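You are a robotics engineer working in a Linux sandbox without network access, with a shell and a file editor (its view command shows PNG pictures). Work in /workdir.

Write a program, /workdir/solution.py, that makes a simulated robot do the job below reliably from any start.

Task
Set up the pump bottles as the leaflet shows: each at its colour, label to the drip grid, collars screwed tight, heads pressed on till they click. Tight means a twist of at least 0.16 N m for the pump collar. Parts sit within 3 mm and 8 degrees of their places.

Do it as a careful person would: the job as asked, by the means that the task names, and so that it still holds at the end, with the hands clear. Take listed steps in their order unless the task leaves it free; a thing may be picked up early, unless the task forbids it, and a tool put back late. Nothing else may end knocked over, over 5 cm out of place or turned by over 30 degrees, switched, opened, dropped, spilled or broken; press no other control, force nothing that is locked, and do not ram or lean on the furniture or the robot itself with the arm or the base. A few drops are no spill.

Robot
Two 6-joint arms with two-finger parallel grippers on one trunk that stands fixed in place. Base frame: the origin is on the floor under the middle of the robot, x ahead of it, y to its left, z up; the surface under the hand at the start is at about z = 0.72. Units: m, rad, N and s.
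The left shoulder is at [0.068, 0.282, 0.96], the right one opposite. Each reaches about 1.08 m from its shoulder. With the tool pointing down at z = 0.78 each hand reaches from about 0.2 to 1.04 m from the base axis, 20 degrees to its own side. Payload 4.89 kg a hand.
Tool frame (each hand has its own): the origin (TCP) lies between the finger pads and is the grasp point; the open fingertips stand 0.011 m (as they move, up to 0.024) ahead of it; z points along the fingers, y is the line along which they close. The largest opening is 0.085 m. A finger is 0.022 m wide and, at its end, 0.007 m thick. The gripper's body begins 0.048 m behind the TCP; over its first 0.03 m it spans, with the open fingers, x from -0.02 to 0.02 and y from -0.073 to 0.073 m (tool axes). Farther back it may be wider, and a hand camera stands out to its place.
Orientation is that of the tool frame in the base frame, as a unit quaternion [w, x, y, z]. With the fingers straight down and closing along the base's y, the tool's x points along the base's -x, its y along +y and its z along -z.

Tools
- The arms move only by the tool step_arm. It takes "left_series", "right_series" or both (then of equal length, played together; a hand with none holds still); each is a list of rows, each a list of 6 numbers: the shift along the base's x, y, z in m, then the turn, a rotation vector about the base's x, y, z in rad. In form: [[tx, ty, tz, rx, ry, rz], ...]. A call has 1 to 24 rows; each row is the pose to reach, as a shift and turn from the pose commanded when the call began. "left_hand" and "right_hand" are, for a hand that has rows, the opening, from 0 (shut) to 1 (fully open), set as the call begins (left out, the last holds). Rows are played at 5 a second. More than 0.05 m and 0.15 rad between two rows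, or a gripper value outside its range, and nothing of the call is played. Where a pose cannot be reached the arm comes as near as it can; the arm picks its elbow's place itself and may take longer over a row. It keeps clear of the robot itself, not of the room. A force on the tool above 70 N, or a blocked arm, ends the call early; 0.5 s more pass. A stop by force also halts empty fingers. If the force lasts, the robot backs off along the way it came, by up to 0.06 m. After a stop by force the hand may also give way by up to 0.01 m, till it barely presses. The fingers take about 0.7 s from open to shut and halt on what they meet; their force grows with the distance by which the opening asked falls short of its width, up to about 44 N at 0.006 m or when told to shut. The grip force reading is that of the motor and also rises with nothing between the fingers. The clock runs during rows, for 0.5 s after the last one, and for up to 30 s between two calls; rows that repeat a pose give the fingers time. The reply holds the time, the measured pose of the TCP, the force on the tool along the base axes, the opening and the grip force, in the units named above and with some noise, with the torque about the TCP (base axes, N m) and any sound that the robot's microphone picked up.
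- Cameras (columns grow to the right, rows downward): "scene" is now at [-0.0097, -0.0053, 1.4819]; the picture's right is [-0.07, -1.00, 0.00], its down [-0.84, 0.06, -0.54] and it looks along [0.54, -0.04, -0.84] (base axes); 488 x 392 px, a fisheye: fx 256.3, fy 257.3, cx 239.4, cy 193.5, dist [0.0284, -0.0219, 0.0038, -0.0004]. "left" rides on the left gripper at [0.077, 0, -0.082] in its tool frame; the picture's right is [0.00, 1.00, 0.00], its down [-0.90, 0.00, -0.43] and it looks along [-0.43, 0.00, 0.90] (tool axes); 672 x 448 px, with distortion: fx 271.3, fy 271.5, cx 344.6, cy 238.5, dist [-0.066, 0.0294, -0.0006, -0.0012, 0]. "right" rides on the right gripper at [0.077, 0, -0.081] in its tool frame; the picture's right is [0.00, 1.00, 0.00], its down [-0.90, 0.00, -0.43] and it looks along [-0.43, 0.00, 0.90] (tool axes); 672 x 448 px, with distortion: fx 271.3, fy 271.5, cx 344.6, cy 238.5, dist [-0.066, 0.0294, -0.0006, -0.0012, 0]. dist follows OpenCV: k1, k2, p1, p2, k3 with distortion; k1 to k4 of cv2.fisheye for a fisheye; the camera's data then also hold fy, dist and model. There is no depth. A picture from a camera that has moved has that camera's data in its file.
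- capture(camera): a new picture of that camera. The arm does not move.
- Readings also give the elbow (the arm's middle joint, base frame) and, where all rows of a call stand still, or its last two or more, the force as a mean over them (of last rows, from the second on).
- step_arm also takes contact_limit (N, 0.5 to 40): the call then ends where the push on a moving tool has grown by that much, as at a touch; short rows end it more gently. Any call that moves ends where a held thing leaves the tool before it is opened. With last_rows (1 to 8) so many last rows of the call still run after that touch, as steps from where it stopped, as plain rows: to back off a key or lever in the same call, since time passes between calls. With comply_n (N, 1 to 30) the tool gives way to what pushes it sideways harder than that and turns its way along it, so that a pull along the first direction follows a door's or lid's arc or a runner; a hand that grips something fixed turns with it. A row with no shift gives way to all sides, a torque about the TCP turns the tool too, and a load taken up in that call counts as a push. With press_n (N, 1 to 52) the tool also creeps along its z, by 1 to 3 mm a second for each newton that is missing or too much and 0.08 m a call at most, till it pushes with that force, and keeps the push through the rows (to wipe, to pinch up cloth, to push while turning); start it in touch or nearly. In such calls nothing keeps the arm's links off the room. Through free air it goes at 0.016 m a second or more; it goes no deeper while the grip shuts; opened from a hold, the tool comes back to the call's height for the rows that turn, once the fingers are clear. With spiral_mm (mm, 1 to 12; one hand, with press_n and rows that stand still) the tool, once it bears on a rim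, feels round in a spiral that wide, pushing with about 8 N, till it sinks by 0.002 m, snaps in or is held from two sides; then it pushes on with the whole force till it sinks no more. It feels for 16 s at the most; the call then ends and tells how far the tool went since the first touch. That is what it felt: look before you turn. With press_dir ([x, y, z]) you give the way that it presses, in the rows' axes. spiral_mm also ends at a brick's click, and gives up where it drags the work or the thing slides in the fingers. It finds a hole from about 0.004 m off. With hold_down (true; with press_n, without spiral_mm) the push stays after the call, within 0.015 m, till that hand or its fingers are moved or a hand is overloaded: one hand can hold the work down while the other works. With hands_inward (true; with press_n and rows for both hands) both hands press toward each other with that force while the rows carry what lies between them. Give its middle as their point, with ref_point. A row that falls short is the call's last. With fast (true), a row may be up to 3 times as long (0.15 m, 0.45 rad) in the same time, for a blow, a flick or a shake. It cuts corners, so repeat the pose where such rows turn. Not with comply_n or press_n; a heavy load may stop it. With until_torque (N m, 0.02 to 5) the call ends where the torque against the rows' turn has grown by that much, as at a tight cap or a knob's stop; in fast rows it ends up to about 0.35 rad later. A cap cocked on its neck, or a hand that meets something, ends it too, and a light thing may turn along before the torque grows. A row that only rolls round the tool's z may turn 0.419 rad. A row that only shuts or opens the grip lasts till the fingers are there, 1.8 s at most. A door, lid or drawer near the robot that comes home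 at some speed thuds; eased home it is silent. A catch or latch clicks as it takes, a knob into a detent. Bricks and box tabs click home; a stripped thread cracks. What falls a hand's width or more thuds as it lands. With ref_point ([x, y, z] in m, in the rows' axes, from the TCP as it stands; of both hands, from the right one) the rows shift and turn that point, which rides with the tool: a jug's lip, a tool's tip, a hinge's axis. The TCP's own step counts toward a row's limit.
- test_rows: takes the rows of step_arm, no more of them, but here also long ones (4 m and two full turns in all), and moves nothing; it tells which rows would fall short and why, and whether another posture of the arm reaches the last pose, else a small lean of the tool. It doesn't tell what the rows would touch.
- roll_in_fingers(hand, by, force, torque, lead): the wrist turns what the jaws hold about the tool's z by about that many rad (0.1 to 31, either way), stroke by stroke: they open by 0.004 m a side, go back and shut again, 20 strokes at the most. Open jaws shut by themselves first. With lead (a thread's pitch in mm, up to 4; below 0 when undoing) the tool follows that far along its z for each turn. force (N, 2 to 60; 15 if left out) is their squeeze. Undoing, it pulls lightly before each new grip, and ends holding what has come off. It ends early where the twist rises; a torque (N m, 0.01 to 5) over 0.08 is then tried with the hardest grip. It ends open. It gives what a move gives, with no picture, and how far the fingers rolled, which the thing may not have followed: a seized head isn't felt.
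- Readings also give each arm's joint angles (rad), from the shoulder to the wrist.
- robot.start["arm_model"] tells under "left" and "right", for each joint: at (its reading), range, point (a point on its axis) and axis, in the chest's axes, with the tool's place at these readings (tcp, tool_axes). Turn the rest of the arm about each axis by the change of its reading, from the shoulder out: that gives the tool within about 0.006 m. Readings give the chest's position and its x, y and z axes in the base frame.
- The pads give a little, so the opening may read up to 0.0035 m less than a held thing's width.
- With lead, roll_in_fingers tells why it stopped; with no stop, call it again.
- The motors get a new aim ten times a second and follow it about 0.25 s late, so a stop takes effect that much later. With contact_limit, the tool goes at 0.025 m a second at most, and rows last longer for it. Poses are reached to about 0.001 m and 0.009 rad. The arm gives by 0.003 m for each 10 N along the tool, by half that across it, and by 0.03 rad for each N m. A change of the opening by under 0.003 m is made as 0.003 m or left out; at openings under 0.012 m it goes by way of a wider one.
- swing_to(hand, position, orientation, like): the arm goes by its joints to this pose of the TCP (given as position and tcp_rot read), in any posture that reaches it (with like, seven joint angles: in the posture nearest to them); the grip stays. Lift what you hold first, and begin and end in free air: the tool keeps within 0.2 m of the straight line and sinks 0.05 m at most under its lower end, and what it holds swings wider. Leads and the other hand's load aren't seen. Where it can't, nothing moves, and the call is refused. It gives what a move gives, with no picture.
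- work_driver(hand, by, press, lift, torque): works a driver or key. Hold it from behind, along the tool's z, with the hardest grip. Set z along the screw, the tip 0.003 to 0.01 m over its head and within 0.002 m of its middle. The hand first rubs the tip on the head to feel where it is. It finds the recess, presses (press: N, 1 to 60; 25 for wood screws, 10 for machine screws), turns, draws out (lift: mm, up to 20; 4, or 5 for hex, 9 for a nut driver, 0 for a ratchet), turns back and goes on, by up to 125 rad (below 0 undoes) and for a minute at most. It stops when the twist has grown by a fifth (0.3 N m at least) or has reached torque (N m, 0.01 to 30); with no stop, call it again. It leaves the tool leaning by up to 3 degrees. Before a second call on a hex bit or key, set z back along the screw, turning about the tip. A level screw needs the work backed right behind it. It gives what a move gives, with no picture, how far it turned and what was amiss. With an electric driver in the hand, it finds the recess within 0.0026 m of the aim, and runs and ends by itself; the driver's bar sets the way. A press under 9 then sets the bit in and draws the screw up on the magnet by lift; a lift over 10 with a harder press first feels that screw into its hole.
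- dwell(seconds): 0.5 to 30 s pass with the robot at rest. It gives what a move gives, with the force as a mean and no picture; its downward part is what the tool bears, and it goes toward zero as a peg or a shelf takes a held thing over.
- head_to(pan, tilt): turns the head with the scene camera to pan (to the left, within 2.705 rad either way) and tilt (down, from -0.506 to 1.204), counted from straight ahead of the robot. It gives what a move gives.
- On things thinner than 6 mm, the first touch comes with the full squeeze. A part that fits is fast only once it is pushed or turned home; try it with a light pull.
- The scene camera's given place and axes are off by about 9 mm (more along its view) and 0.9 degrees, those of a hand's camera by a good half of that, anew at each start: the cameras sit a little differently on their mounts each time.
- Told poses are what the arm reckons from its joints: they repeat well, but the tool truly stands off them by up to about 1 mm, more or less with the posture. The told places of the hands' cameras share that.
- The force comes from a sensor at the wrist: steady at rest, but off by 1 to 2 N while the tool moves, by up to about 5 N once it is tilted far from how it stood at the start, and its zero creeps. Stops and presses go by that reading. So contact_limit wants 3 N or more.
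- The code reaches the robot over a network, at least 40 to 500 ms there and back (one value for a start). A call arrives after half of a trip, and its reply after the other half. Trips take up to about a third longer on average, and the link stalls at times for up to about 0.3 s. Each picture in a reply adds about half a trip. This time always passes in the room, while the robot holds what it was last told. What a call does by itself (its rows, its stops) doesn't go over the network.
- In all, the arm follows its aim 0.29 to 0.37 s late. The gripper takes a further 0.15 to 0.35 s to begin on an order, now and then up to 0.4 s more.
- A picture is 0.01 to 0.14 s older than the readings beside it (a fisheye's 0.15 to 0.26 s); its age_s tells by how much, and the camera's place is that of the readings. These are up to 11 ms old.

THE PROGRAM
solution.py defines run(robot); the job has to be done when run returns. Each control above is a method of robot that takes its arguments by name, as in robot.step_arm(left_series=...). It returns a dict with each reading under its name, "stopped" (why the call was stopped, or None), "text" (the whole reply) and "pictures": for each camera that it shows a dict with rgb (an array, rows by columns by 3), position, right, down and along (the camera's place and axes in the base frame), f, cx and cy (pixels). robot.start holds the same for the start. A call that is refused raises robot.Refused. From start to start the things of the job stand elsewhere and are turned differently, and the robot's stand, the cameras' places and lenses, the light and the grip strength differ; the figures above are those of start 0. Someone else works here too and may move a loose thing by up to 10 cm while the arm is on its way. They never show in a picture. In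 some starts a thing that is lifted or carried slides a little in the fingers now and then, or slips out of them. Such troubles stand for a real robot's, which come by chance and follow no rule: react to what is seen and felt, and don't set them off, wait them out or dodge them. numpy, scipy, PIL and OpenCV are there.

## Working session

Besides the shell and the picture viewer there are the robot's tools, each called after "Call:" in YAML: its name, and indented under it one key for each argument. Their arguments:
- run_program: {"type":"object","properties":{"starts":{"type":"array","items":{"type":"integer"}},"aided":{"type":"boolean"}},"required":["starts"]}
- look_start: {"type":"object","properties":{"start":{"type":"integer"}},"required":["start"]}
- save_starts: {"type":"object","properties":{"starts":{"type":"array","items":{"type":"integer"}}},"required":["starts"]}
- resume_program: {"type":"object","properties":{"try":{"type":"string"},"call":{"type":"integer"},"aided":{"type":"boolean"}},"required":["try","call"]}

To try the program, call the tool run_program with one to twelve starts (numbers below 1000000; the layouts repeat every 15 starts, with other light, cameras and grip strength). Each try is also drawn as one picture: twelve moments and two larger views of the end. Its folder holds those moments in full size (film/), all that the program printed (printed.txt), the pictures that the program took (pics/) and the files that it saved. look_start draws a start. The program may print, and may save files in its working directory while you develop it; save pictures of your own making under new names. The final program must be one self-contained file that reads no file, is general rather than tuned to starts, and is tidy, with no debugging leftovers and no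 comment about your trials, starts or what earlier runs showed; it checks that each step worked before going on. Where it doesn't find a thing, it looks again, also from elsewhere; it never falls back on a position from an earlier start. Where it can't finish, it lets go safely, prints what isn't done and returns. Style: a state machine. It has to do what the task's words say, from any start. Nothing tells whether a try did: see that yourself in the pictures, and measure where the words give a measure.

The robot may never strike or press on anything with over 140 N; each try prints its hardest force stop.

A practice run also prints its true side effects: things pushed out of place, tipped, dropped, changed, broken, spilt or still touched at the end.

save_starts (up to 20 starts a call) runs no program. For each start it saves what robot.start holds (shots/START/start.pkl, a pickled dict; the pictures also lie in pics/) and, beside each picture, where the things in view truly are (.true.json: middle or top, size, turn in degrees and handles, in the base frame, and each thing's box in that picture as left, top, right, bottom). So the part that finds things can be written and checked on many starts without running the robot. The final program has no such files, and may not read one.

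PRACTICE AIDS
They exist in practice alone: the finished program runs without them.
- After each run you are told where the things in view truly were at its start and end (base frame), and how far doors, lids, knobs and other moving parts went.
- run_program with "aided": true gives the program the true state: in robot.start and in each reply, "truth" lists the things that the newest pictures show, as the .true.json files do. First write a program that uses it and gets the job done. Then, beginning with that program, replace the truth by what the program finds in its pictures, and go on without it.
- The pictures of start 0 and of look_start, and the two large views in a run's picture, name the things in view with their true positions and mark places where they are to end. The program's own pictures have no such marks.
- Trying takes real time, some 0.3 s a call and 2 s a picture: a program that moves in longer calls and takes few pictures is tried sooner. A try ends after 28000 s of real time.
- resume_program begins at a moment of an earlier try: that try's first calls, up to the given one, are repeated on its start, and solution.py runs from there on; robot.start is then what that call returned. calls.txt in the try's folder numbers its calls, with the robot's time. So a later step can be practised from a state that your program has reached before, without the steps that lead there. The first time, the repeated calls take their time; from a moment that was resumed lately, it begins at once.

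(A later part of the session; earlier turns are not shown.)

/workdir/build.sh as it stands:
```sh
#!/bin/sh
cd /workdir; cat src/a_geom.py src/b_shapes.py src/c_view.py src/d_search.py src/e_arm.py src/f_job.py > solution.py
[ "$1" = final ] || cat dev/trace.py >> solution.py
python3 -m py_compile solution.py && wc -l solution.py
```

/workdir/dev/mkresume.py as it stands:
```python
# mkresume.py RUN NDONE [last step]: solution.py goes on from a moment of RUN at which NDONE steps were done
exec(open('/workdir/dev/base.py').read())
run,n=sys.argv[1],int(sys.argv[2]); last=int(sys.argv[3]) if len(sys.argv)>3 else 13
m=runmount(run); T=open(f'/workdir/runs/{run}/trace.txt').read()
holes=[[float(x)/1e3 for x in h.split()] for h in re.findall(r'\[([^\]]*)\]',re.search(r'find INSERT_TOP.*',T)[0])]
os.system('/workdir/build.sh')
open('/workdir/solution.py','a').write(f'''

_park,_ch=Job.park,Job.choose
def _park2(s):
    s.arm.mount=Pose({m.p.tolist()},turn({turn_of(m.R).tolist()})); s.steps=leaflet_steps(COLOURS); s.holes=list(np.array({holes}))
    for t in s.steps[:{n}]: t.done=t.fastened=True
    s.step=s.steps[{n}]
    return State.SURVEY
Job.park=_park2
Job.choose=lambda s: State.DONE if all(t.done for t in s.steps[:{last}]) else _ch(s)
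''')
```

```bash
cd /workdir && cat src/d_search.py; sed -n 20,45p runs/065_start128/calls.txt | cut -c1-200; cat dev/trace.py
```

```text
# ----------------------------------------------------------------------------------------------
# Finding things: spotted by their colours, then placed by their edges
# ----------------------------------------------------------------------------------------------

RANDOM = np.random.default_rng(0)
FLOORS = (TRAY_Z, TABLE_Z)
QUARTER_TURNS = tuple(Pose().spun(k * np.pi / 2) for k in (1, 2, 3))
BAR_SHIFTS = tuple(Pose((k * BAR_PITCH * MM, 0, 0)) for k in (-2, -1, 1, 2))


def ring(radius, z, count=8):
    angle = np.arange(count) * 2 * np.pi / count
    return [(radius * np.cos(a), radius * np.sin(a), z) for a in angle]


def dots(xs, ys, zs):
    return list(lattice(xs, ys, zs))


class Clue:
    """A feature that is stronger, by about the full amount, at some points of a thing than at others (mm)."""

    def __init__(self, feature, inside, outside, full, needed=True):
        self.feature, self.least = feature, -np.inf if needed else 0.4
        self.points = np.array(inside + outside) * MM
        self.weights = np.r_[np.ones(len(inside)) / len(inside), -np.ones(len(outside)) / max(len(outside), 1)] / full

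    def rate(self, view, origins, yaws):
        ratings, (x, y, z) = np.zeros(len(origins)), self.points.T
        for first in range(0, len(origins), 2000):
            batch = slice(first, first + 2000)
            c, s = np.cos(yaws[batch, None]), np.sin(yaws[batch, None])
            points = origins[batch, None] + np.stack([c * x - s * y, s * x + c * y, 0 * c + z], -1)
            ratings[batch] = view.feature(self.feature, points) @ self.weights
        return np.clip(ratings, self.least, 1.5)

    def at(self, view, pose):
        return self.rate(view, pose.p[None], np.array([pose.yaw]))[0]


@dataclass(eq=False)
class Look:
    """How a thing looks. Its first clue doesn't depend on how it is turned."""
    shape: Shape
    clues: list
    yaws: range         # degrees: the turns that look different
    floors: tuple       # the heights at which it stands in a tray and outside
    support: float      # the share of its edges that must be found
    spacing: float      # how near two of them can stand
    lookalikes: tuple = ()  # other poses, in its own frame, that are easily taken for the true one
    reaches: tuple = (5, 3, 2, 1.5)     # pixels: how far from where it was spotted its edges are sought
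    grain: float = 2 * MM   # between the places at which it is sought
    telltales: tuple = ()   # clues that tell it from its lookalikes, beside its edges
    flaws: tuple = ()       # clues that show only if it isn't upright

    def merit(self, fit, views):
        return fit.evidence + sum(60 * clue.at(view, fit.pose) for clue in self.telltales for view in views)

    def flawed(self, fit, views, screens):
        return any(clue.at(view, fit.pose) > 1 for clue in self.flaws for view in views
                   if view.sees(fit.pose.at(clue.points), screens).all())


def bottle_look(colour):
    label = Clue("grey", dots((-13, 13), -22.7, (48, 64, 80)), dots((-20, 20), -22.7, (48, 64, 80)), 0.5, needed=False)
    return Look(BOTTLE, [
        Clue(colour, ring(17, 98), ring(42, 98), 0.7),
        Clue("vivid", ring(14, 3), [], 0.8),
        Clue("dark", ring(3, 114, 4), ring(10, 114), 0.3, needed=False),
        Clue(colour, dots((-19, 0, 19), (-19, 19), 98) + dots((-19, 19), 0, 98),
             dots((-28, 28), (-12, 12), 98) + dots((-12, 12), (-28, 28), 98), 0.6),
        label], range(0, 360, 6), FLOORS, 0.5, 40 * MM, QUARTER_TURNS, telltales=(label,))


TABS = [dots((x - 14, x, x + 14), (1, 3), STAND_TOP) for x in POCKET_X]
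STAND_LOOK = Look(STAND, [
    Clue("vivid", ring(2, STAND_TOP, 3), ring(27, STAND_TOP, 6), 0.7),
    *[Clue("vivid", tab, dots((x - 27, x + 27), 2, STAND_TOP) + dots(x, -22, STAND_TOP), 0.8)
      for tab, x in zip(TABS, POCKET_X)],
    Clue("dark", dots(POCKET_X, (22, 42), STAND_TOP), dots(POCKET_X, (-38, -48), STAND_FLOOR), 0.3, needed=False)],
    range(0, 360, 2), (TABLE_Z,), 0.55, 130 * MM, reaches=(8, 5, 3, 2, 1.5))
GRID_LOOK = Look(GRID, [
    Clue("grey", ring(10, 14, 4), ring(45, 14), 0.7),
    Clue("grey", dots(range(-80, 81, 40), (-13, 13), 14), dots(range(-80, 81, 40), (-27, 27), 10), 0.9),
    *[Clue("grey", dots(side * np.array([86, 90, 93]), (-8, 8), 14),
           dots(side * np.array([98, 101, 105]), (-8, 8), 10), 0.8) for side in (-1, 1)]],
    range(0, 180, 3), FLOORS, 0.55, 100 * MM, BAR_SHIFTS, telltales=(
        Clue("dark", *(dots(np.array([-a, 1 - a, a - 1, a]) * BAR_PITCH, (-8, 0, 8), 13.8) for a in (9.5, 9)), 1),))
INSERT_LOOK = Look(INSERT_TOP, [
    Clue("grey", ring(9, 2), ring(16, 0), 0.8),
    Clue("grey", dots(0, 0, (15, 28)), [], 0.9),
    Clue("dark", ring(16, 0), ring(3, 3, 3) + ring(1, 28, 3), 0.3)], range(1), (RACK_Z,), 0.55, 22 * MM)
COLLAR_LOOK = Look(COLLAR_TOP, [
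    Clue("dark", ring(3.5, 17, 4), ring(11.3, 17), 1.4),
    Clue("grey", ring(11.3, 17), ring(23, 10), 0.6)], range(1), FLOORS, 0.6, 28 * MM)
HEAD_LOOK = Look(HEAD, [
    Clue("dark", ring(7, 13, 6), ring(20, 9), 0.7),
    Clue("dark", ring(18, 13, 12), ring(7, 13, 6) + ring(26, 13, 6), -0.3),
    Clue("grey", ring(6, 14, 6), ring(20, 9), 0.7),
    Clue("dark", dots(0, (-17, -21, -25), 13), dots((-8, 8), (-17, -21, -25), 13), 0.6)],
    range(0, 360, 6), FLOORS, 0.68, 20 * MM, flaws=(Clue("dark", ring(1.5, 17, 4), ring(7, 17), 0.55),))
TRAY_LOOK = Look(TRAY, [
    Clue("blue", ring(105, 4, 12), ring(200, 0, 12), 0.8),
    *[Clue("blue", dots(side * 110, (-120, -40, 40, 120), 8), dots(side * 130, (-120, -40, 40, 120), 8), 0.8)
      for side in (-1, 1)],
    Clue("blue", dots((-100, 0, 100), (-130, 130), 8), dots((-100, 0, 100), (-150, 150), 8), 0.8)],
    range(0, 180, 3), (TABLE_Z,), 0.4, 200 * MM, reaches=(8, 5, 3, 2, 1.5), grain=6 * MM)
LEAFLET_LOOK = Look(LEAFLET, [
    Clue("grey", ring(2, 14, 3), ring(45, 14, 12), 0.5),
    Clue("grey", dots(range(-200, 201, 50), 5, 9), dots(range(-200, 201, 50), -12, 0), 0.9),
    *[Clue("grey", dots(side * 203, 8, 14) + dots(side * 203, 23, 40), dots(side * 222, (5, 20), 0), 0.9)
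      for side in (-1, 1)]],
    range(0, 360, 3), (TABLE_Z,), 0.4, 400 * MM, reaches=(8, 5, 3, 2, 1.5), grain=8 * MM)


def standing(pose, spread=4 * MM, height=0.4 * MM):
    """The freedoms of a thing that stands upright."""
    return [slide(EX, spread), slide(EY, spread), slide(EZ, height), swing(EZ, pose.p, 8 * DEG)]


def adrift(pose):
    """The freedoms of a thing as seen by a camera whose own pose is in doubt."""
    return standing(pose, 8 * MM, 8 * MM) + [swing(axis, pose.p, 1 * DEG) for axis in (EX, EY)]


def places(centre, radius, grain, heights):
    offsets = np.arange(-radius, radius, grain)
    points = lattice(offsets, offsets, heights)
    return points[np.hypot(points[:, 0], points[:, 1]) < radius] + (centre[0], centre[1], 0)


def spot(look, view, centre, radius, screens, most=5):
    """The places within a circle at which a picture's colours best suit a thing, with their scores."""
    origins = places(centre, radius, look.grain, look.floors[0])
    middle = EZ * look.clues[0].points[0, 2]
    origins = origins[view.inside(view.project(origins + middle), 8)]
    yaws, score = np.zeros(len(origins)), np.ones(len(origins))
    for number, clue in enumerate(look.clues):
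        if number == 1:
            best = np.argsort(-score)[:3000]
            best = np.repeat(best[view.sees(origins[best] + middle, screens)], len(look.yaws))
            origins, score, yaws = origins[best], score[best], np.resize(look.yaws, len(best)) * DEG
        rating = clue.rate(view, origins, yaws)
        origins, yaws, score = (a[rating > 0.3] for a in (origins, yaws, score * rating))
    spots = []
    while len(score) and len(spots) < most:
        best = score.argmax()
        spots.append((score[best], Pose.upright(*origins[best], yaws[best])))
        apart = np.linalg.norm(origins - origins[best], axis=1) > 15 * MM
        apart |= np.abs(wrap(yaws - yaws[best])) > 150 * DEG
        origins, yaws, score = origins[apart], yaws[apart], score[apart]
    return spots


def ranked(fits):
    return sorted(fits, key=lambda fit: -fit.evidence)


def distinct(fits, support, shape, spacing):
    """The well supported fits, the surest first, and only one for each thing."""
    found, middles = [], []
    for fit in ranked(fits):
        middle = fit.pose.at(shape.middle)
        if fit.support > support and all(np.linalg.norm(other - middle) > spacing for other in middles):
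            found.append(fit)
            middles.append(middle)
    return found


def find(look, views, centre, radius, screens=(), hints=(), freedoms=standing):
    """All things of one look within a circle, the surest first. Hints are poses to try in any case."""
    def fit(pose):
        return fit_shape(look.shape, pose, views, freedoms(pose), look.reaches, screens)

    def best_alike(first):
        alike = [first] + [fit(first.pose @ other) for other in look.lookalikes]
        return max(alike, key=lambda other: look.merit(other, views))

    def grounded(pose):
        in_tray = any(shape is TRAY and (np.abs(tray.local(pose.p)) < TRAY.high)[:2].all() for shape, tray in screens)
        return pose.raised(look.floors[0 if in_tray else -1] - pose.p[2])

    fits = []
    spots = sorted((s for view in views for s in spot(look, view, centre, radius, screens)), key=lambda s: -s[0])
    for pose in [*hints, *(grounded(pose) for _, pose in spots[:16])]:
        if not any(other.pose.distance(pose) < 4 * MM and other.support > look.support + 0.1 for other in fits):
            first = fit(pose)
            if first.evidence > 0:
                best = best_alike(first)
                if best.count > 40 and not look.flawed(best, views, screens):
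                    fits.append(best if best is first else best_alike(best))
    return distinct(fits, look.support, look.shape, look.spacing)


@dataclass(eq=False)
class Tumbled:
    """How a thing looks that may have fallen. Angles are in degrees."""
    shape: Shape
    feature: str
    thickness: float
    rests: list         # the ways in which it can lie: how far its axis leans, and its spin about that axis
    lookalikes: tuple
    mirrors: bool = False   # only its upper side shows its own colour
    support: float = 0.74

    @cached_property
    def probes(self):
        """Points within the shape and just around it, from its middle."""
        points = RANDOM.uniform(self.shape.low - 6 * MM, self.shape.high + 6 * MM, (30000, 3))
        depth = self.shape.depth(points)
        return [points[where][:150] - self.shape.middle
                for where in (np.abs(depth - 1.5 * MM) < MM, np.abs(depth + 4 * MM) < 2 * MM)]

    def rate(self, views, middles, turns):
        """How well each pose lies on the thing's colour, and how little of that is left around it."""
        inner, outer = (points @ turns.swapaxes(1, 2) + middles[:, None] for points in self.probes)
        if self.mirrors:
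            inner = np.take_along_axis(inner, np.argsort(-inner[..., 2:], 1)[:, :30], 1)
        return sum((1.6 * view.feature(self.feature, inner).mean(1) - view.feature(self.feature, outer).mean(1))
                   * view.inside(view.project(middles)) for view in views)

    def climb(self, views, patch, rest):
        """From poses scattered over a patch, vary the best ones less and less; gives a rating and a pose."""
        middles = RANDOM.choice(patch, 500)
        turns = Rotation.from_euler("ZYZ", [(yaw, *rest) for yaw in np.linspace(0, 360, 500)], degrees=True)
        for spread in (1, 0.8, 0.6, 0.4, 0.3, 0.2, 0):
            ratings = self.rate(views, middles, turns.as_matrix())
            best = np.argsort(-ratings)[:10].repeat(15)
            middles = middles[best] + RANDOM.normal(0, spread * self.thickness / 7, (150, 3))
            turns = Rotation.from_rotvec(RANDOM.normal(0, spread * np.array([0.07, 0.07, 0.2]), (150, 3))) * turns[best]
        return ratings.max(), Pose(middles[0], turns[0].as_matrix()) @ Pose(-self.shape.middle)

    def spot(self, views, centre, radius, screens):
        """Poses that suit the patches of its colour that no known thing accounts for."""
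        views = [view.without([thing for thing in screens if thing[0] not in (STAND, TRAY, RACK)]) for view in views]
        middles = places(centre, radius, radius / 80, np.arange(TABLE_Z + 7 * MM, RACK_Z, 4 * MM))
        score = np.sort([view.patchiness(self.feature, middles, self.thickness) for view in views], 0)[:-1].sum(0)
        middles = middles[np.argsort(-score)[:40000]]
        for shape, pose in screens:
            middles = middles[shape.depth(pose.local(middles)) < -4 * MM]
        spots = []
        for _ in range(8):
            near = np.linalg.norm(middles - middles[:1], axis=1) < np.linalg.norm(self.shape.high - self.shape.middle)
            patch, middles = middles[near], middles[~near]
            spots += [self.climb(views, patch[:len(patch) // 4 + 1], rest) for rest in self.rests if len(patch)]
        return [pose for _, pose in sorted(spots, key=lambda rated: -rated[0])[:12]]

    def freedoms(self, pose):
        slides = [slide(axis, 3 * MM) for axis in np.eye(3)]
        return slides + [swing(axis, pose.at(self.shape.middle), 8 * DEG) for axis in pose.R.T]

    def fit(self, pose, views, screens, reaches=(5, 3, 2, 1.5)):
        return fit_shape(self.shape, pose, views, self.freedoms(pose), reaches, screens)

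    def fit_level(self, pose, views, screens):
        """A fit that keeps its lean."""
        freedoms = standing(Pose(pose.at(self.shape.middle)), height=1 * MM)
        return fit_shape(self.shape, pose, views, freedoms, screens=screens)

    def fit_resting(self, middle, views, screens):
        """The best fit of the thing at rest on a floor, with its middle about over a point."""
        fits = []
        for rest, yaw, floor in itertools.product(self.rests, range(0, 360, 20), FLOORS):
            axes = Rotation.from_euler("ZYZ", (yaw, *rest), degrees=True).as_matrix()
            pose = Pose(middle, axes) @ Pose(-self.shape.middle)
            fits.append(self.fit_level(pose.raised(floor - self.shape.lowest(pose)), views, screens))
        return self.fit_level(ranked(fits)[0].pose, views, screens)

    def settle(self, fit, views, screens):
        """Try poses near a fit, and those that look like it, for as long as that brings a gain."""
        last = -np.inf
        while fit.evidence > last + 8:
            last = fit.evidence
            poses = [fit.pose.twisted(nudge) for nudge in RANDOM.normal(0, 1.5, (8, 6)) @ self.freedoms(fit.pose)]
            poses += [fit.pose @ other for other in self.lookalikes]
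            middle = Pose(self.shape.middle)
            poses += [(fit.pose @ middle).spun(angle * DEG) @ middle.inverse() for angle in range(30, 360, 30)]
            fit = ranked([fit] + [self.fit(pose, views, screens) for pose in poses])[0]
        return fit

    def rests_on(self, pose, things):
        """Whether it touches a floor or one of these things."""
        skin = pose.at(self.shape.skin)
        gaps = [-shape.depth(other.local(skin)).max() for shape, other in things]
        return -8 * MM < min(gaps + [skin[:, 2].min() - TRAY_Z]) < 4 * MM

    def find(self, views, centre, radius, screens, hints=()):
        poses = (*hints, *self.spot(views, centre, radius, screens))
        fits = ranked(self.fit(pose, views, screens, (8, 5, 3, 2, 1.5)) for pose in poses)
        resting = distinct(fits, 0.3, self.shape, self.thickness)[:3] if self.mirrors else []
        fits = [self.settle(fit, views, screens) for fit in fits[:4]]
        fits += [self.fit_resting(fit.pose.at(self.shape.middle), views, screens) for fit in resting]
        fits = [fit for fit in fits if self.rests_on(fit.pose, screens)]
        return distinct(fits, self.support, self.shape, self.thickness)


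def upturned(shape):
    """A thing's pose, in its own frame, when turned on its head about its y axis."""
    return Pose(EZ * shape.high[2], turn(EY * np.pi))


def bottle_tumbled(colour):
    end_for_end = Pose(EZ * 98.2 * MM, turn(EY * np.pi))
    return Tumbled(BOTTLE, colour, 45 * MM, [(0, 0), (70, 0), (90, 0), (110, 0)], (*QUARTER_TURNS, end_for_end))


GRID_TUMBLED = Tumbled(GRID, "grey", 36 * MM, [(0, 0), (12, 0), (15, 90), (90, 90), (175, 0)],
                       (*BAR_SHIFTS, upturned(GRID)))
INSERT_TUMBLED = Tumbled(INSERT, "grey", 16 * MM, [(40, 0), (65, 0), (83, 0), (97, 0), (115, 0)], ())
COLLAR_TUMBLED = Tumbled(COLLAR, "grey", 28 * MM, [(0, 0), (90, 0), (180, 0)], (upturned(COLLAR),),
                         mirrors=True, support=0.6)
HEAD_TUMBLED = Tumbled(HEAD, "grey", 20 * MM, [(0, 0), (90, 16), (90, 164), (180, 0)], (upturned(HEAD),))


def calibrate_mount(views, stand):
    """Correct the views' mount so that the stand shows in one place from all of them; gives the stand's fit."""
    spread = np.array([5 * MM, 5 * MM, 9 * MM, DEG, DEG, DEG])
    marks = np.array(dots((-100, 0, 100), 55, STAND_TOP) + dots((-100, 100), -55, STAND_FLOOR)) * MM
    sightings = [(view, view.project(fit.pose.at(marks))) for view in views
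                 for fit in find(STAND_LOOK, [view], stand.p, 40 * MM, freedoms=adrift)[:1] if fit.support > 0.7]
    if len(sightings) < 3:
        return Fit(stand, 0, 0.0)

    def poses(x):
        return Pose(x[:3], turn(x[3:6])), stand.shifted((x[6], x[7], 0)).spun(x[8])

    def misses(x):
        mount, placed = poses(x)
        return np.r_[np.ravel([view.project(placed.at(marks), view.told @ mount) - seen for view, seen in sightings]),
                     x[:6] / spread]

    mount, stand = poses(least_squares(misses, np.zeros(9), loss="soft_l1", x_scale=0.01).x)
    for view in views:
        view.camera = view.told @ mount
    return fit_shape(STAND, stand, views, standing(stand), (3, 2, 1.5, 1.5), mount_spread=spread)
20 43.7 s step_arm
21 43.9 s capture
22 77.5 s step_arm
23 77.7 s capture
24 84.2 s step_arm
25 84.3 s capture
26 87.3 s step_arm
27 89.5 s step_arm
28 90.7 s step_arm
29 93.3 s step_arm
30 94.7 s step_arm
31 96.5 s step_arm
32 102.9 s step_arm
33 105.7 s step_arm
34 105.8 s capture
35 110.5 s step_arm
36 110.6 s capture
37 115.3 s step_arm
38 115.4 s capture
39 142.3 s step_arm
40 142.5 s capture
41 145.7 s step_arm
42 145.8 s capture
43 149.1 s step_arm
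44 149.2 s capture
45 151.8 s step_arm


# ---- development trace (not part of the final program)
import time as _time
_log=open('trace.txt','w')
def _say(*a): print(*a,file=_log,flush=True)
def _f(p): return '%s y%.1f l%.1f'%((p.p*1e3).round(1),p.yaw/DEG,p.lean/DEG)
_names={id(v):k for k,v in list(globals().items()) if isinstance(v,Shape)}
def _nm(s): return _names.get(id(s)) or _names[id(s.parts[0][0])]+'+%d'%(len(s.parts)-1)
_quiet=[0]; _fits=[]; _depth=[0]; _n=[0]; _job=[None]
_fit_shape,_find=fit_shape,find
def fit_shape(shape,pose,*a,**k):
    f=_fit_shape(shape,pose,*a,**k)
    if not _depth[0] and not (_quiet[0] and not isinstance(shape,Assembly)): _say('    fit',_nm(shape),'d',((f.pose.p-pose.p)*1e3).round(1),(turn_of(f.pose.R@pose.R.T)/DEG).round(1),'n',f.count,'s %.2f'%f.support)
    _fits.append(f)
    return f
def find(look,views,*a,**k):
    _depth[0]+=1; t=_time.process_time(); r=_find(look,views,*a,**k); _depth[0]-=1
    _say('    find',_nm(look.shape),'%.1fs'%(_time.process_time()-t),' | '.join('%s n%d s%.2f'%(_f(f.pose),f.count,f.support) for f in r)); return r
_step,_look=Arm.step,Arm.look
def _step2(s,rows,opening=None,**o):
    try: return _step(s,rows,opening,**dict(o))
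    finally:
        _n[0]+=1; r=s.reply; extra=[l for l in r['text'].split('\n') if not l.startswith(('left_','right_','chest','head pan','clock','left joints','right joints'))]
        _say('  #%d t%.0f'%(_n[0],r['clock']),'r%d'%len(rows),'' if opening is None else 'o=%.0f'%(opening*1e3),' '.join('%s=%s'%(k[:5],v) for k,v in o.items() if k!='press_dir'),(s.pose.p*1e3).round(1),'j%.2f'%s.wrist,'F',r[s.side+'_ft_force'],'Tz %.2f'%s.twist,'o%.1f'%(s.opening*1e3),' '.join(extra).replace('(left hand)','').replace('the force on the tool changed by as much as was asked','touch')[:150])
def _look2(s):
    _n[0]+=1; _say('  #%d look'%_n[0]); return _look(s)
Arm.step,Arm.look=_step2,_look2
_plan,_layby=Planner.plan,Planner.layby; _pd=[0]
def _tool(T): P=Posture(T); return 'heading %.0f tilt %.0f stretch %.3f roll %.2f'%(np.arctan2(-T.R[0,1],T.R[1,1])/DEG,np.sign(T.R[2,0])*-(np.pi-T.lean)/DEG,P.stretch,P.roll)
def _plan2(s,pose):
    t=_time.process_time(); _pd[0]+=1; p=_plan(s,pose); _pd[0]-=1
    if not _pd[0]: _say('    plan %.1fs'%(_time.process_time()-t),_f(pose),p and _tool(p.take)+' cost %.1f w %.1f'%(p.cost,p.width*1e3))
    return p
def _layby2(s,plan):
    t=_time.process_time(); _pd[0]+=1; p=_layby(s,plan); _pd[0]-=1
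    if not _pd[0]: _say('    layby %.1fs'%(_time.process_time()-t),p and _f(p)+' '+_tool(plan.put(p)))
    return p
Planner.plan,Planner.layby=_plan2,_layby2
_tfind=Tumbled.find; _recs=[]
import pickle as _pk
def _tfind2(s,views,centre,radius,screens,hints=()):
    _depth[0]+=1; t=_time.process_time(); r=_tfind(s,views,centre,radius,screens,hints); _depth[0]-=1
    _say('    tumbled',_nm(s.shape),'%.1fs'%(_time.process_time()-t),' | '.join('%s n%d s%.2f'%(_f(f.pose),f.count,f.support) for f in r))
    _recs.append(dict(call=_n[0],n=len(views),shape=_nm(s.shape),feature=s.feature,centre=centre,radius=radius,screens=[(_nm(a),b.p,b.R) for a,b in screens],hints=[(b.p,b.R) for b in hints],mount=(views[0].mount.p,views[0].mount.R),found=[(f.pose.p,f.pose.R,f.support) for f in r]))
    _pk.dump(_recs,open('tumbled.pkl','wb')); return r
Tumbled.find=_tfind2
def _wrap(name):
    m=getattr(Job,name)
    def w(s):
        _job[0]=s; _say(name.upper(),s.visits[State[name.upper()]],s.step.name if s.step else ''); return m(s)
    setattr(Job,name,w)
for _s in State:
    if _s is not State.DONE: _wrap(_s.name.lower())
_fl,_ex=Job.follow_load,Job.examine
def _fl2(s,view):
    _quiet[0]=1; _fits.clear(); a=s.load()[0][1]; _fl(s,view); b=s.load()[0][1]; _quiet[0]=0; T=s.arm.pose.R
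    _say('    load',_nm(s.thing.shape),'d',((b.p-a.p)@T*1e3).round(1),(turn_of(b.R@a.R.T)@T/DEG).round(1),'n',_fits[0].count,'firm %.2f best %.2f'%(_fits[0].support,max(f.support for f in _fits)))
def _ex2(s,step):
    _quiet[0]=1; seat,f=_ex(s,step); _quiet[0]=0
    if f is None: _say('    exam',_nm(step.kind.shape),'NOT SEEN s 0.00'); return seat,f
    p=step.kind.turned_like(f.pose,seat)
    _say('    exam',_nm(step.kind.shape),'d',((p.p-seat.p)*1e3).round(1),(turn_of(p.R@seat.R.T)/DEG).round(1),'n',f.count,'s %.2f'%f.support); return seat,f
Job.follow_load,Job.examine=_fl2,_ex2
_sweep=Planner.sweep
def _sweep2(s,shape,pose):
    t=_time.process_time(); p=_sweep(s,shape,pose)
    _say('    sweep %.1fs'%(_time.process_time()-t),_f(pose),p and _tool(p[0])+' shift %s'%((p[1].p-p[0].p)*1e3).round())
    return p
Planner.sweep=_sweep2
```

```bash
cd /workdir && python3 dev/mkresume.py 065_start128 0 1 && tail -12 solution.py
```

```text
2196 solution.py
    return p
Planner.sweep=_sweep2


_park,_ch=Job.park,Job.choose
def _park2(s):
    s.arm.mount=Pose([0.0016967790088417423, 0.0024448086553361392, -0.012548460916657511],turn([-0.011906345789740496, -0.0008169165887612229, -0.0008852029409180858])); s.steps=leaflet_steps(COLOURS); s.holes=list(np.array([[0.5996, -0.138, 0.8129], [0.5517000000000001, -0.18209999999999998, 0.8131], [0.5042, -0.22640000000000002, 0.8129]]))
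    for t in s.steps[:0]: t.done=t.fastened=True
    s.step=s.steps[0]
    return State.SURVEY
Job.park=_park2
Job.choose=lambda s: State.DONE if all(t.done for t in s.steps[:1]) else _ch(s)
```

Call:
resume_program:
  try: "065_start128"
  call: 38

```text
start 128: the program ran to its end; ended at 558 s after 113 calls; force stops 0; side effects: none; picture: runs/066_start128/film.png
truly, at the start (base frame, m): bamboo bottle stand middle [0.669, 0.125, 0.74], turned -101.0 degrees; teal bottle middle [0.995, 0.269, 0.781], turned -129.0 degrees; pump insert middle [0.6, -0.139, 0.786], turned -137.0 degrees; orange bottle middle [0.949, 0.212, 0.781], turned -129.0 degrees; pump insert middle [0.552, -0.183, 0.786], turned -137.0 degrees; purple bottle middle [1.04, 0.325, 0.781], turned -129.0 degrees; pump insert middle [0.504, -0.227, 0.786], turned -137.0 degrees; drip grid middle [0.901, 0.344, 0.731], turned -129.0 degrees; pump collar middle [0.541, -0.07, 0.732], turned -137.0 degrees; pump head middle [0.486, -0.012, 0.733], turned -137.0 degrees; pump collar middle [0.514, -0.129, 0.732], turned -79.0 degrees; pump head middle [0.437, -0.058, 0.733], turned -137.0 degrees; pump collar middle [0.441, -0.163, 0.732], turned -137.0 degrees; pump head middle [0.387, -0.105, 0.733], turned -137.0 degrees; pump parts tray middle [0.494, -0.12, 0.766], turned -137.0 degrees
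truly, at the end (base frame, m): bamboo bottle stand middle [0.668, 0.125, 0.74], turned -101.0 degrees; teal bottle middle [0.995, 0.269, 0.781], turned -129.0 degrees; pump insert middle [0.6, -0.139, 0.786], turned -137.0 degrees; orange bottle middle [0.934, 0.36, 0.781], turned -120.0 degrees; pump insert middle [0.552, -0.183, 0.786], turned -137.0 degrees; purple bottle middle [1.04, 0.325, 0.781], turned -129.0 degrees; pump insert middle [0.504, -0.227, 0.786], turned -137.0 degrees; drip grid middle [0.626, 0.134, 0.739], turned 78.0 degrees; pump collar middle [0.541, -0.07, 0.732], turned -137.0 degrees; pump head middle [0.486, -0.012, 0.733], turned -137.0 degrees; pump collar middle [0.514, -0.129, 0.732], turned -79.0 degrees; pump head middle [0.437, -0.058, 0.733], turned -137.0 degrees; pump collar middle [0.441, -0.163, 0.732], turned -137.0 degrees; pump head middle [0.387, -0.105, 0.733], turned -137.0 degrees; pump parts tray middle [0.494, -0.12, 0.766], turned -137.0 degrees; pump bottle leaflet middle [0.954, -0.082, 0.853], turned -131.0 degrees
Not done: teal bottle at its tab; orange bottle at its tab; purple bottle at its tab; insert in the teal bottle; insert in the orange bottle; insert in the purple bottle; collar tight on the teal bottle; collar tight on the orange bottle; collar tight on the purple bottle; head clicked onto the teal bottle; head clicked onto the orange bottle; head clicked onto the purple bottle
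```

```bash
cd /workdir && cut -c1-230 runs/066_start128/trace.txt
```

```text
SURVEY 1 drip grid in its frame
  #1 t121 r22 o=85  [ 637.9  470.8 1080.1] j-0.23 F [0.2, -0.1, -0.5] Tz 0.01 o84.7 
  #2 look
  #3 t124 r12 o=85  [ 585.9  174.5 1080.2] j-0.23 F [0.2, 0.6, -0.9] Tz -0.02 o84.7 
  #4 look
  #5 t128 r12 o=85  [ 393.2  -54.9 1080.2] j-0.23 F [0.2, 0.4, -0.5] Tz 0.00 o84.7 
  #6 look
  #7 t130 r10 o=85  [ 507.4 -219.3 1079.9] j-0.18 F [0.5, 0.5, -0.1] Tz -0.03 o84.7 
  #8 look
  #9 t134 r15 o=85  [ 766.9   90.4 1079.9] j-0.19 F [0.6, 0.2, -0.5] Tz -0.01 o84.7 
  #10 look
  #11 t138 r15 o=85  [ 837.4  488.  1080.3] j-0.18 F [0.3, -0.1, -0.4] Tz 0.01 o84.7 
  #12 look
    find STAND+0 0.7s [668.2 125.4 719.6] y-101.4 l0.0 n611 s0.90
    find STAND+0 0.6s [668.1 125.2 719.7] y-101.3 l0.0 n611 s0.93
    find STAND+0 0.4s [668.2 125.2 719.7] y-101.4 l0.0 n611 s0.91
    find STAND+0 0.4s 
    find STAND+0 0.7s 
    find STAND+0 0.7s 
TAKE_STOCK 1 drip grid in its frame
    find TRAY 1.3s [947.3 306.3 719.5] y51.2 l0.0 n911 s0.63 | [ 494.  -119.9  720.1] y42.9 l0.0 n699 s0.65
    find LEAFLET 2.3s [882.  -18.7 720.2] y-131.1 l0.0 n376 s0.68
    find GRID 4.4s [978.   65.3 719.9] y48.8 l0.0 n133 s0.85
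    find BOTTLE 3.4s [994.1 269.5 724. ] y-128.6 l0.0 n480 s0.89
    find BOTTLE 8.1s [948.7 212.8 724. ] y-129.1 l0.0 n593 s0.89
    find BOTTLE 5.4s [1039.6  326.1  724. ] y-128.5 l0.0 n694 s0.86
    find INSERT_TOP 1.9s [ 599.5 -138.   813. ] y0.0 l0.0 n392 s0.86 | [ 551.7 -182.1  813.1] y0.0 l0.0 n328 s0.88 | [ 504.4 -226.5  812.9] y0.0 l0.0 n305 s0.83
    find COLLAR_TOP 1.3s [ 440.8 -162.4  723.9] y-0.0 l0.0 n288 s0.95 | [ 514.1 -128.2  723.9] y-0.0 l0.0 n288 s0.94 | [540.4 -69.8 724. ] y-0.0 l0.0 n258 s0.98
    find HEAD 2.3s [442.6 -64.5 724. ] y-137.3 l0.0 n169 s0.97 | [492.4 -18.3 724. ] y-136.8 l0.0 n169 s0.95 | [ 392.8 -110.7  724. ] y-137.6 l0.0 n169 s0.92
CHOOSE 1 drip grid in its frame
APPROACH 1 drip grid in its frame
    plan 2.0s [978.   65.3 719.9] y48.8 l0.0 None
LOOK_AROUND 1 drip grid in its frame
  #13 t174 r24 o=85  [882.5 108.6 935.8] j-1.76 F [0.1, -0.2, -0.4] Tz 0.01 o84.7 
  #14 look
  #15 t179 r19 o=85  [910.3  80.5 921.5] j0.00 F [0.4, 0.1, -0.4] Tz 0.00 o84.7 
  #16 look
  #17 t184 r19 o=85  [881.2  96.3 936.2] j1.74 F [0.3, 0.2, -0.4] Tz 0.00 o84.7 
  #18 look
    fit STAND+0 d [0. 0. 0.] [0. 0. 0.] n 0 s 0.00
    find STAND+0 0.0s 
    find GRID 2.5s [853.7 -78.4 720.1] y49.0 l0.0 n127 s0.70
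    tumbled GRID 20.6s 
CHOOSE 2 drip grid in its frame
APPROACH 2 drip grid in its frame
    plan 2.9s [853.7 -78.4 720.1] y49.0 l0.0 None
LOOK_AROUND 2 drip grid in its frame
  #19 t216 r24 o=85  [825.6 -11.1 935.6] j-0.61 F [-0.2, 0.1, -0.1] Tz -0.01 o84.7 
  #20 t218 r10 o=85  [809.6 -45.2 935.2] j-1.33 F [0.1, 0.6, -0.2] Tz 0.00 o84.7 
  #21 look
  #22 t223 r19 o=85  [784.1 -80.4 922.2] j0.49 F [0.5, 0.5, 0.3] Tz -0.02 o84.7 
  #23 look
  #24 t228 r19 o=85  [804.4 -53.3 936.2] j2.18 F [0.2, 0.0, -0.9] Tz -0.01 o84.7 
  #25 look
    fit STAND+0 d [ 0.3  0.3 -0.2] [ 0.   0.  -0.1] n 304 s 0.96
    find GRID 1.3s 
    tumbled GRID 20.0s 
CHOOSE 3 drip grid in its frame
SURVEY 2 drip grid in its frame
  #26 t255 r24 o=85  [ 619.2  569.9 1079.5] j-0.23 F [-0.1, -0.1, -0.2] Tz 0.00 o84.7 
  #27 t256 r1 o=85  [ 619.2  569.7 1079.6] j-0.23 F [-0.1, -0.1, -0.2] Tz -0.01 o84.7 
  #28 look
  #29 t260 r12 o=85  [ 619.9  270.1 1080. ] j-0.23 F [-0.3, 0.3, -0.4] Tz 0.01 o84.7 
  #30 look
  #31 t263 r12 o=85  [ 470.6    9.9 1080.2] j-0.24 F [0.1, -0.1, -0.5] Tz 0.00 o84.7 
  #32 look
  #33 t266 r9 o=85  [ 611.8 -131.5 1079.7] j-0.18 F [-0.2, 0.4, -0.6] Tz 0.00 o84.7 
  #34 look
  #35 t270 r15 o=85  [ 813.4  217.5 1080.1] j-0.18 F [0.2, 0.2, -0.4] Tz -0.02 o84.7 
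  #36 look
  #37 t274 r15 o=85  [ 813.3  622.2 1080.6] j-0.18 F [0.4, 0.1, -0.8] Tz -0.01 o84.7 
  #38 look
    find STAND+0 0.9s 
    find STAND+0 0.9s [668.  125.3 719.8] y-101.3 l0.0 n611 s0.90
    find STAND+0 0.7s [668.4 125.3 719.7] y-101.4 l0.0 n611 s0.92
    find STAND+0 0.6s 
    find STAND+0 0.8s 
    find STAND+0 0.7s 
TAKE_STOCK 2 drip grid in its frame
    find TRAY 1.3s [947.  306.1 719.6] y51.3 l0.0 n981 s0.61 | [ 494.  -119.8  720.1] y42.9 l0.0 n549 s0.68
    find LEAFLET 2.4s [882.1 -18.5 720.2] y-131.1 l0.0 n379 s0.61
    find GRID 3.6s 
    find BOTTLE 9.5s [994.4 269.4 723.5] y-128.5 l0.0 n986 s0.85
    find BOTTLE 6.1s [948.6 212.8 724.1] y-128.9 l0.0 n1084 s0.87
    find BOTTLE 6.3s [1039.6  326.   723.8] y-128.8 l0.0 n690 s0.82
    find INSERT_TOP 1.6s [ 599.6 -137.8  813. ] y0.0 l0.0 n303 s0.80 | [ 552.  -182.2  813. ] y0.0 l0.0 n293 s0.81 | [ 504.2 -226.6  813. ] y0.0 l0.0 n146 s0.83
    find COLLAR_TOP 1.0s [ 514.3 -128.1  724. ] y0.0 l0.0 n288 s0.95 | [ 440.7 -162.2  724.1] y-0.0 l0.0 n268 s0.97 | [540.4 -69.6 724. ] y-0.0 l0.0 n278 s0.94
    find HEAD 2.0s [442.7 -64.4 724.1] y-137.5 l0.0 n169 s0.99 | [492.6 -18.2 724.1] y-136.9 l0.0 n169 s0.98 | [ 392.9 -110.7  724. ] y-137.5 l0.0 n169 s0.98
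    find GRID 2.8s 
    tumbled GRID 33.6s [888.7 220.8 747.1] y163.5 l169.1 n366 s0.90
CHOOSE 4 drip grid in its frame
APPROACH 3 drip grid in its frame
LOOK_AROUND 3 drip grid in its frame
  #39 t310 r24 o=85  [886.5 257.1 947. ] j-2.02 F [0.3, 0.5, -0.5] Tz 0.01 o84.7 
  #40 t311 r5 o=85  [892.4 226.4 935.8] j-2.18 F [0.1, 0.1, -0.3] Tz 0.00 o84.7 
  #41 look
  #42 t316 r19 o=85  [826.8 252.6 922.5] j-0.50 F [1.2, 0.1, -0.7] Tz -0.02 o84.7 
  #43 look
  #44 t321 r19 o=85  [885.7 213.1 936. ] j1.32 F [0.1, 0.1, -0.5] Tz 0.00 o84.7 
  #45 look
    fit STAND+0 d [-0.4  0.1 -0.2] [0. 0. 0.] n 282 s 0.99
    find GRID 1.8s 
    tumbled GRID 12.4s [889.7 222.2 748.8] y142.3 l160.0 n235 s0.87
CHOOSE 5 drip grid in its frame
APPROACH 4 drip grid in its frame
    plan 0.0s [889.7 222.2 748.8] y142.3 l160.0 None
SWEEP 1 drip grid in its frame
    sweep 0.3s [889.7 222.2 748.8] y142.3 l160.0 heading 30 tilt 30 stretch 0.748 roll 0.74 shift [-17.  30.   0.]
  #46 t340 r12 o=0  [900.1  95.5 893.7] j0.77 F [0.4, 0.6, 0.2] Tz -0.01 o0.0 
  #47 t345 r17  conta=5 [925.4 109.6 784.7] j0.75 F [0.7, -0.1, 0.1] Tz 0.04 o0.0 
  #48 t349 r13  conta=4 [932.8 114.3 754.1] j0.74 F [0.5, 0.0, 0.0] Tz 0.04 o0.0 
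  #49 t352 r11  conta=6 [915.2 144.2 754.3] j0.71 F [0.5, -0.5, 0.3] Tz 0.06 o0.0 
  #50 t353 r1   [916.8 141.  754.2] j0.71 F [0.9, 0.0, 0.0] Tz 0.04 o0.0 
  #51 t355 r7   [907.9 135.7 794.5] j0.72 F [0.5, 0.3, -0.3] Tz -0.02 o0.0 
LOOK_AROUND 4 drip grid in its frame
  #52 t360 r24 o=85  [870.9 257.2 935.5] j-1.75 F [-0.3, -0.3, -0.3] Tz 0.00 o85.1 
  #53 t362 r2 o=85  [870.9 257.1 935.4] j-1.75 F [-0.4, -0.3, -0.5] Tz 0.00 o85.1 
  #54 look
  #55 t366 r19 o=85  [800.9 253.3 922.5] j-0.01 F [0.4, 0.2, 0.2] Tz 0.00 o85.1 
  #56 look
  #57 t371 r19 o=85  [871.3 243.4 936. ] j1.76 F [-0.3, 0.0, -0.8] Tz 0.00 o85.1 
  #58 look
    fit STAND+0 d [-0.1  0.5 -0.1] [ 0.   0.  -0.1] n 116 s 0.98
    find STAND+0 0.1s [668.  125.9 719.6] y-101.4 l0.0 n116 s0.98
    find GRID 1.6s 
    tumbled GRID 17.3s [876.1 248.  745.3] y-15.6 l172.0 n227 s0.79
CHOOSE 6 drip grid in its frame
APPROACH 5 drip grid in its frame
    plan 0.0s [876.1 248.  745.3] y-15.6 l172.0 None
SWEEP 2 drip grid in its frame
    sweep 3.6s [876.1 248.  745.3] y-15.6 l172.0 heading 30 tilt 30 stretch 0.719 roll 0.72 shift [-17.  30.   0.]
  #59 t399 r16 o=0  [877.8 116.4 893.8] j0.76 F [0.5, 0.6, 0.0] Tz -0.02 o0.0 
  #60 t405 r17  conta=5 [903.  131.3 784.8] j0.73 F [0.7, 0.1, 0.2] Tz 0.03 o0.0 
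  #61 t408 r13  conta=4 [910.  135.6 755.1] j0.72 F [0.3, 0.2, 0.2] Tz 0.00 o0.0 
  #62 t411 r11  conta=6 [892.9 165.1 755.1] j0.69 F [1.1, -0.7, 0.1] Tz 0.04 o0.0 
  #63 t412 r1   [894.8 161.9 755.2] j0.70 F [0.4, 0.3, 0.0] Tz 0.00 o0.0 
  #64 t414 r7   [885.6 156.4 794.3] j0.71 F [0.7, 0.1, 0.1] Tz 0.02 o0.0 
LOOK_AROUND 5 drip grid in its frame
  #65 t420 r24 o=85  [855.5 284.1 934.8] j-1.31 F [-0.4, -0.2, -0.1] Tz 0.00 o85.1 
  #66 look
  #67 t425 r19 o=85  [794.6 247.5 922.5] j0.51 F [0.3, 0.3, -0.3] Tz -0.01 o85.1 
  #68 look
  #69 t430 r19 o=85  [862.1 271.2 936. ] j2.19 F [-0.1, -0.4, -0.7] Tz -0.01 o85.1 
  #70 look
    fit STAND+0 d [ 0.  -0.2  0. ] [ 0.  0. -0.] n 56 s 1.00
    find STAND+0 0.1s [668.  125.7 719.6] y-101.4 l0.0 n56 s1.00
    find GRID 1.8s 
    tumbled GRID 17.3s [866.5 273.3 744. ] y-174.4 l174.4 n241 s0.81
CHOOSE 7 drip grid in its frame
APPROACH 6 drip grid in its frame
    plan 0.0s [866.5 273.3 744. ] y-174.4 l174.4 None
SWEEP 3 drip grid in its frame
    sweep 0.1s [866.5 273.3 744. ] y-174.4 l174.4 None
MAKE_ROOM 1 drip grid in its frame
    layby 0.1s [933.8 361.6 723.6] y-120.0 l0.0 heading -0 tilt 15 stretch 0.713 roll -0.09
APPROACH 7 orange bottle at its tab
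    layby 0.1s [933.8 361.6 723.6] y-120.0 l0.0 heading -0 tilt 15 stretch 0.713 roll -0.09
  #71 t456 r24 o=33  [943.7 213.2 893.7] j-0.08 F [0.2, -0.2, -0.8] Tz 0.01 o33.2 
  #72 look
    find BOTTLE 0.3s [949.8 214.8 724. ] y-132.7 l0.0 n244 s0.96
GRASP 1 orange bottle at its tab
  #73 t458 r4  conta=5 [947.5 215.4 880.1] j-0.15 F [0.0, 0.0, -0.4] Tz 0.00 o33.2 
  #74 look
    fit BOTTLE d [ 0.2  0.3 -0.3] [ 0.  0. -0.] n 244 s 0.97
    fit BOTTLE d [ 0.3  0.1 -0.4] [ 0.  0. -0.] n 489 s 0.95
  #75 t462 r10  conta=5 [951.5 213.8 849.2] j-0.15 F [0.6, 0.3, -0.5] Tz 0.00 o33.2 
  #76 t463 r1 o=0  [951.5 213.9 849.2] j-0.15 F [0.8, 0.4, -0.2] Tz 0.00 o24.0 
  #77 t464 r3   [951.2 215.5 879.3] j-0.15 F [0.9, -0.1, -1.0] Tz -0.01 o24.0 
CARRY 1 orange bottle at its tab
SET_DOWN 1 orange bottle at its tab
    layby 0.1s [933.8 361.6 723.6] y-120.0 l0.0 heading -0 tilt 15 stretch 0.713 roll -0.09
  #78 t467 r10   [934.4 362.1 994.4] j-0.09 F [0.1, -0.3, -0.9] Tz 0.00 o24.0 
  #79 look
    load BOTTLE d [-0.4  0.2  0.2] [ 0.2 -0.2  0.1] n 191 firm 0.92 best 0.92
  #80 t470 r6   [935.3 360.8 868.5] j-0.09 F [0.7, -0.5, -0.9] Tz 0.03 o24.0 
  #81 t474 r15  conta=4 [935.6 360.8 849.1] j-0.09 F [0.7, -0.6, 0.2] Tz 0.04 o24.0 stopped in row 14 : touch; the commanded pose now lies on the row's line, as far along as the tool got
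  #82 t475 r1 o=33  [935.6 360.8 849.1] j-0.09 F [0.9, -0.4, -0.7] Tz 0.02 o32.8 
  #83 t477 r7   [930.2 360.4 889.3] j-0.09 F [0.3, 0.1, -0.6] Tz 0.00 o32.8 
CHOOSE 8 orange bottle at its tab
APPROACH 8 drip grid in its frame
    plan 0.4s [866.5 273.3 744. ] y-174.4 l174.4 heading 117 tilt -63 stretch 0.582 roll 1.75 cost 13.5 w 36.2
  #84 t483 r24 o=45  [785.5 438.2 894.2] j1.46 F [0.6, -0.1, -0.9] Tz -0.06 o45.5 
GRASP 2 drip grid in its frame
  #85 t490 r19  conta=5 [814.7 375.5 782.7] j1.69 F [0.2, 0.2, -1.7] Tz -0.03 o45.5 
  #86 look
    fit GRID d [-0.5 -0.  -0.1] [ 0.  -0.   0.1] n 70 s 0.79
    fit GRID d [ 0.4 -0.9 -2. ] [-2.4  2.3 -0.4] n 71 s 0.68
    fit GRID d [-0.1  0.   0. ] [ 0. -0. -0.] n 318 s 0.81
    fit GRID d [-0.2 -0.1  0.4] [-0.3  1.   0.1] n 288 s 0.84
  #87 t493 r11  conta=5 [822.3 359.3 753.4] j1.75 F [0.4, -0.3, -1.3] Tz -0.04 o45.5 
  #88 t495 r1 o=0  [822.3 359.4 753. ] j1.75 F [0.2, -0.4, -1.2] Tz -0.04 o36.1 
  #89 t496 r2   [823.  358.9 783.5] j1.75 F [0.3, 0.1, -2.0] Tz -0.04 o36.1 
CARRY 2 drip grid in its frame
SET_DOWN 2 drip grid in its frame
    layby 0.2s [903.2 251.5 723.6] y-30.0 l0.0 heading -30 tilt 60 stretch 0.582 roll -0.36
  #90 t502 r24   [ 859.1  305.  1025.8] j0.69 F [0.1, 0.0, -1.3] Tz 0.00 o36.1 
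  #91 t507 r18   [ 891.7  257.7 1026.4] j-0.36 F [0.8, -0.1, -1.2] Tz -0.05 o36.1 
  #92 look
    load GRID d [-6.   0.5  3.9] [ 0.1 -3.9 -0.2] n 64 firm 0.42 best 0.77
  #93 t509 r6   [891.3 258.1 902.7] j-0.39 F [0.9, -0.1, -1.1] Tz -0.03 o36.1 
  #94 t512 r15  conta=4 [890.7 258.2 882.2] j-0.39 F [0.9, 0.3, -0.3] Tz -0.08 o36.1 stopped in row 14 : touch; the commanded pose now lies on the row's line, as far along as the tool got
  #95 t514 r1 o=45  [890.7 258.2 882.2] j-0.39 F [1.0, 0.2, -0.8] Tz -0.06 o45.5 
  #96 t516 r7   [872.6 268.5 922. ] j-0.41 F [1.0, 0.5, -0.9] Tz -0.11 o45.5 
CHOOSE 9 drip grid in its frame
APPROACH 9 drip grid in its frame
    plan 0.1s [903.2 251.5 723.6] y-30.0 l0.0 heading -30 tilt -0 stretch 0.750 roll -0.48 cost 1.0 w 36.0
  #97 t519 r12 o=45  [903.1 251.9 915. ] j-0.49 F [-0.4, 0.0, -0.9] Tz -0.01 o45.5 
  #98 look
    find GRID 1.3s [899.2 252.7 724. ] y151.1 l0.0 n298 s0.84
GRASP 3 drip grid in its frame
  #99 t527 r19  conta=5 [899.6 252.9 783.9] j-0.46 F [-0.1, -0.4, -0.7] Tz 0.01 o45.5 
  #100 look
    fit GRID d [0.2 0.8 0.3] [ 0.   0.  -0.1] n 298 s 0.79
    fit GRID d [0.3 0.9 0.3] [ 0.   0.  -0.2] n 596 s 0.81
  #101 t530 r10  conta=5 [899.4 252.8 754.2] j-0.46 F [0.0, 0.1, -0.6] Tz 0.01 o45.5 
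  #102 t532 r1 o=0  [899.4 252.7 754.3] j-0.46 F [0.0, 0.0, 0.5] Tz 0.04 o36.1 
  #103 t534 r2   [900.1 253.8 783.3] j-0.48 F [0.0, -0.4, -1.5] Tz -0.02 o36.1 
CARRY 3 drip grid in its frame
  #104 t539 r22   [626.3 134.9 898.1] j1.62 F [-0.3, 0.1, -1.2] Tz 0.00 o36.1 
  #105 look
    load GRID d [0.4 0.6 0. ] [0.  0.3 0.3] n 287 firm 0.86 best 0.86
    fit STAND+0 d [ 0.2 -0.  -0.1] [ 0.   0.  -0.1] n 240 s 1.00
SEAT 1 drip grid in its frame
  #106 t545 r15  conta=8 [626.1 133.5 776.4] j1.64 F [0.0, -0.4, -0.9] Tz 0.01 o36.1 
  #107 look
    load GRID d [ 0.  0. -0.] [ 0.   0.  -0.1] n 288 firm 0.83 best 0.84
    fit STAND+0 d [ 0.2 -0.1 -0.3] [ 0.  0. -0.] n 265 s 0.78
  #108 t547 r4   [626.4 133.6 768.5] j1.63 F [-0.3, 0.1, -1.5] Tz 0.00 o36.1 
  #109 t550 r13  conta=4 [626.4 133.4 762.7] j1.63 F [1.2, 0.0, -0.4] Tz 0.01 o36.1 stopped in row 10 : touch; the commanded pose now lies on the row's line, as far along as the tool got
  #110 t552 r1 o=45  [626.4 133.4 762.7] j1.63 F [1.4, 0.0, -0.1] Tz 0.01 o44.9 
VERIFY 1 drip grid in its frame
  #111 t553 r3   [626.5 133.5 802.7] j1.63 F [-0.5, 0.4, -1.0] Tz -0.01 o44.9 
  #112 t558 r21 o=85  [626.5 134.5 892.7] j0.05 F [0.4, -0.1, -0.8] Tz -0.01 o84.7 
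  #113 look
    fit STAND+0 d [ 0.2 -0.3 -0.2] [0.  0.  0.1] n 562 s 0.81
    exam GRID d [-0.   0.4  1.1] [-0.1 -0.1 -0.1] n 270 s 0.90
```

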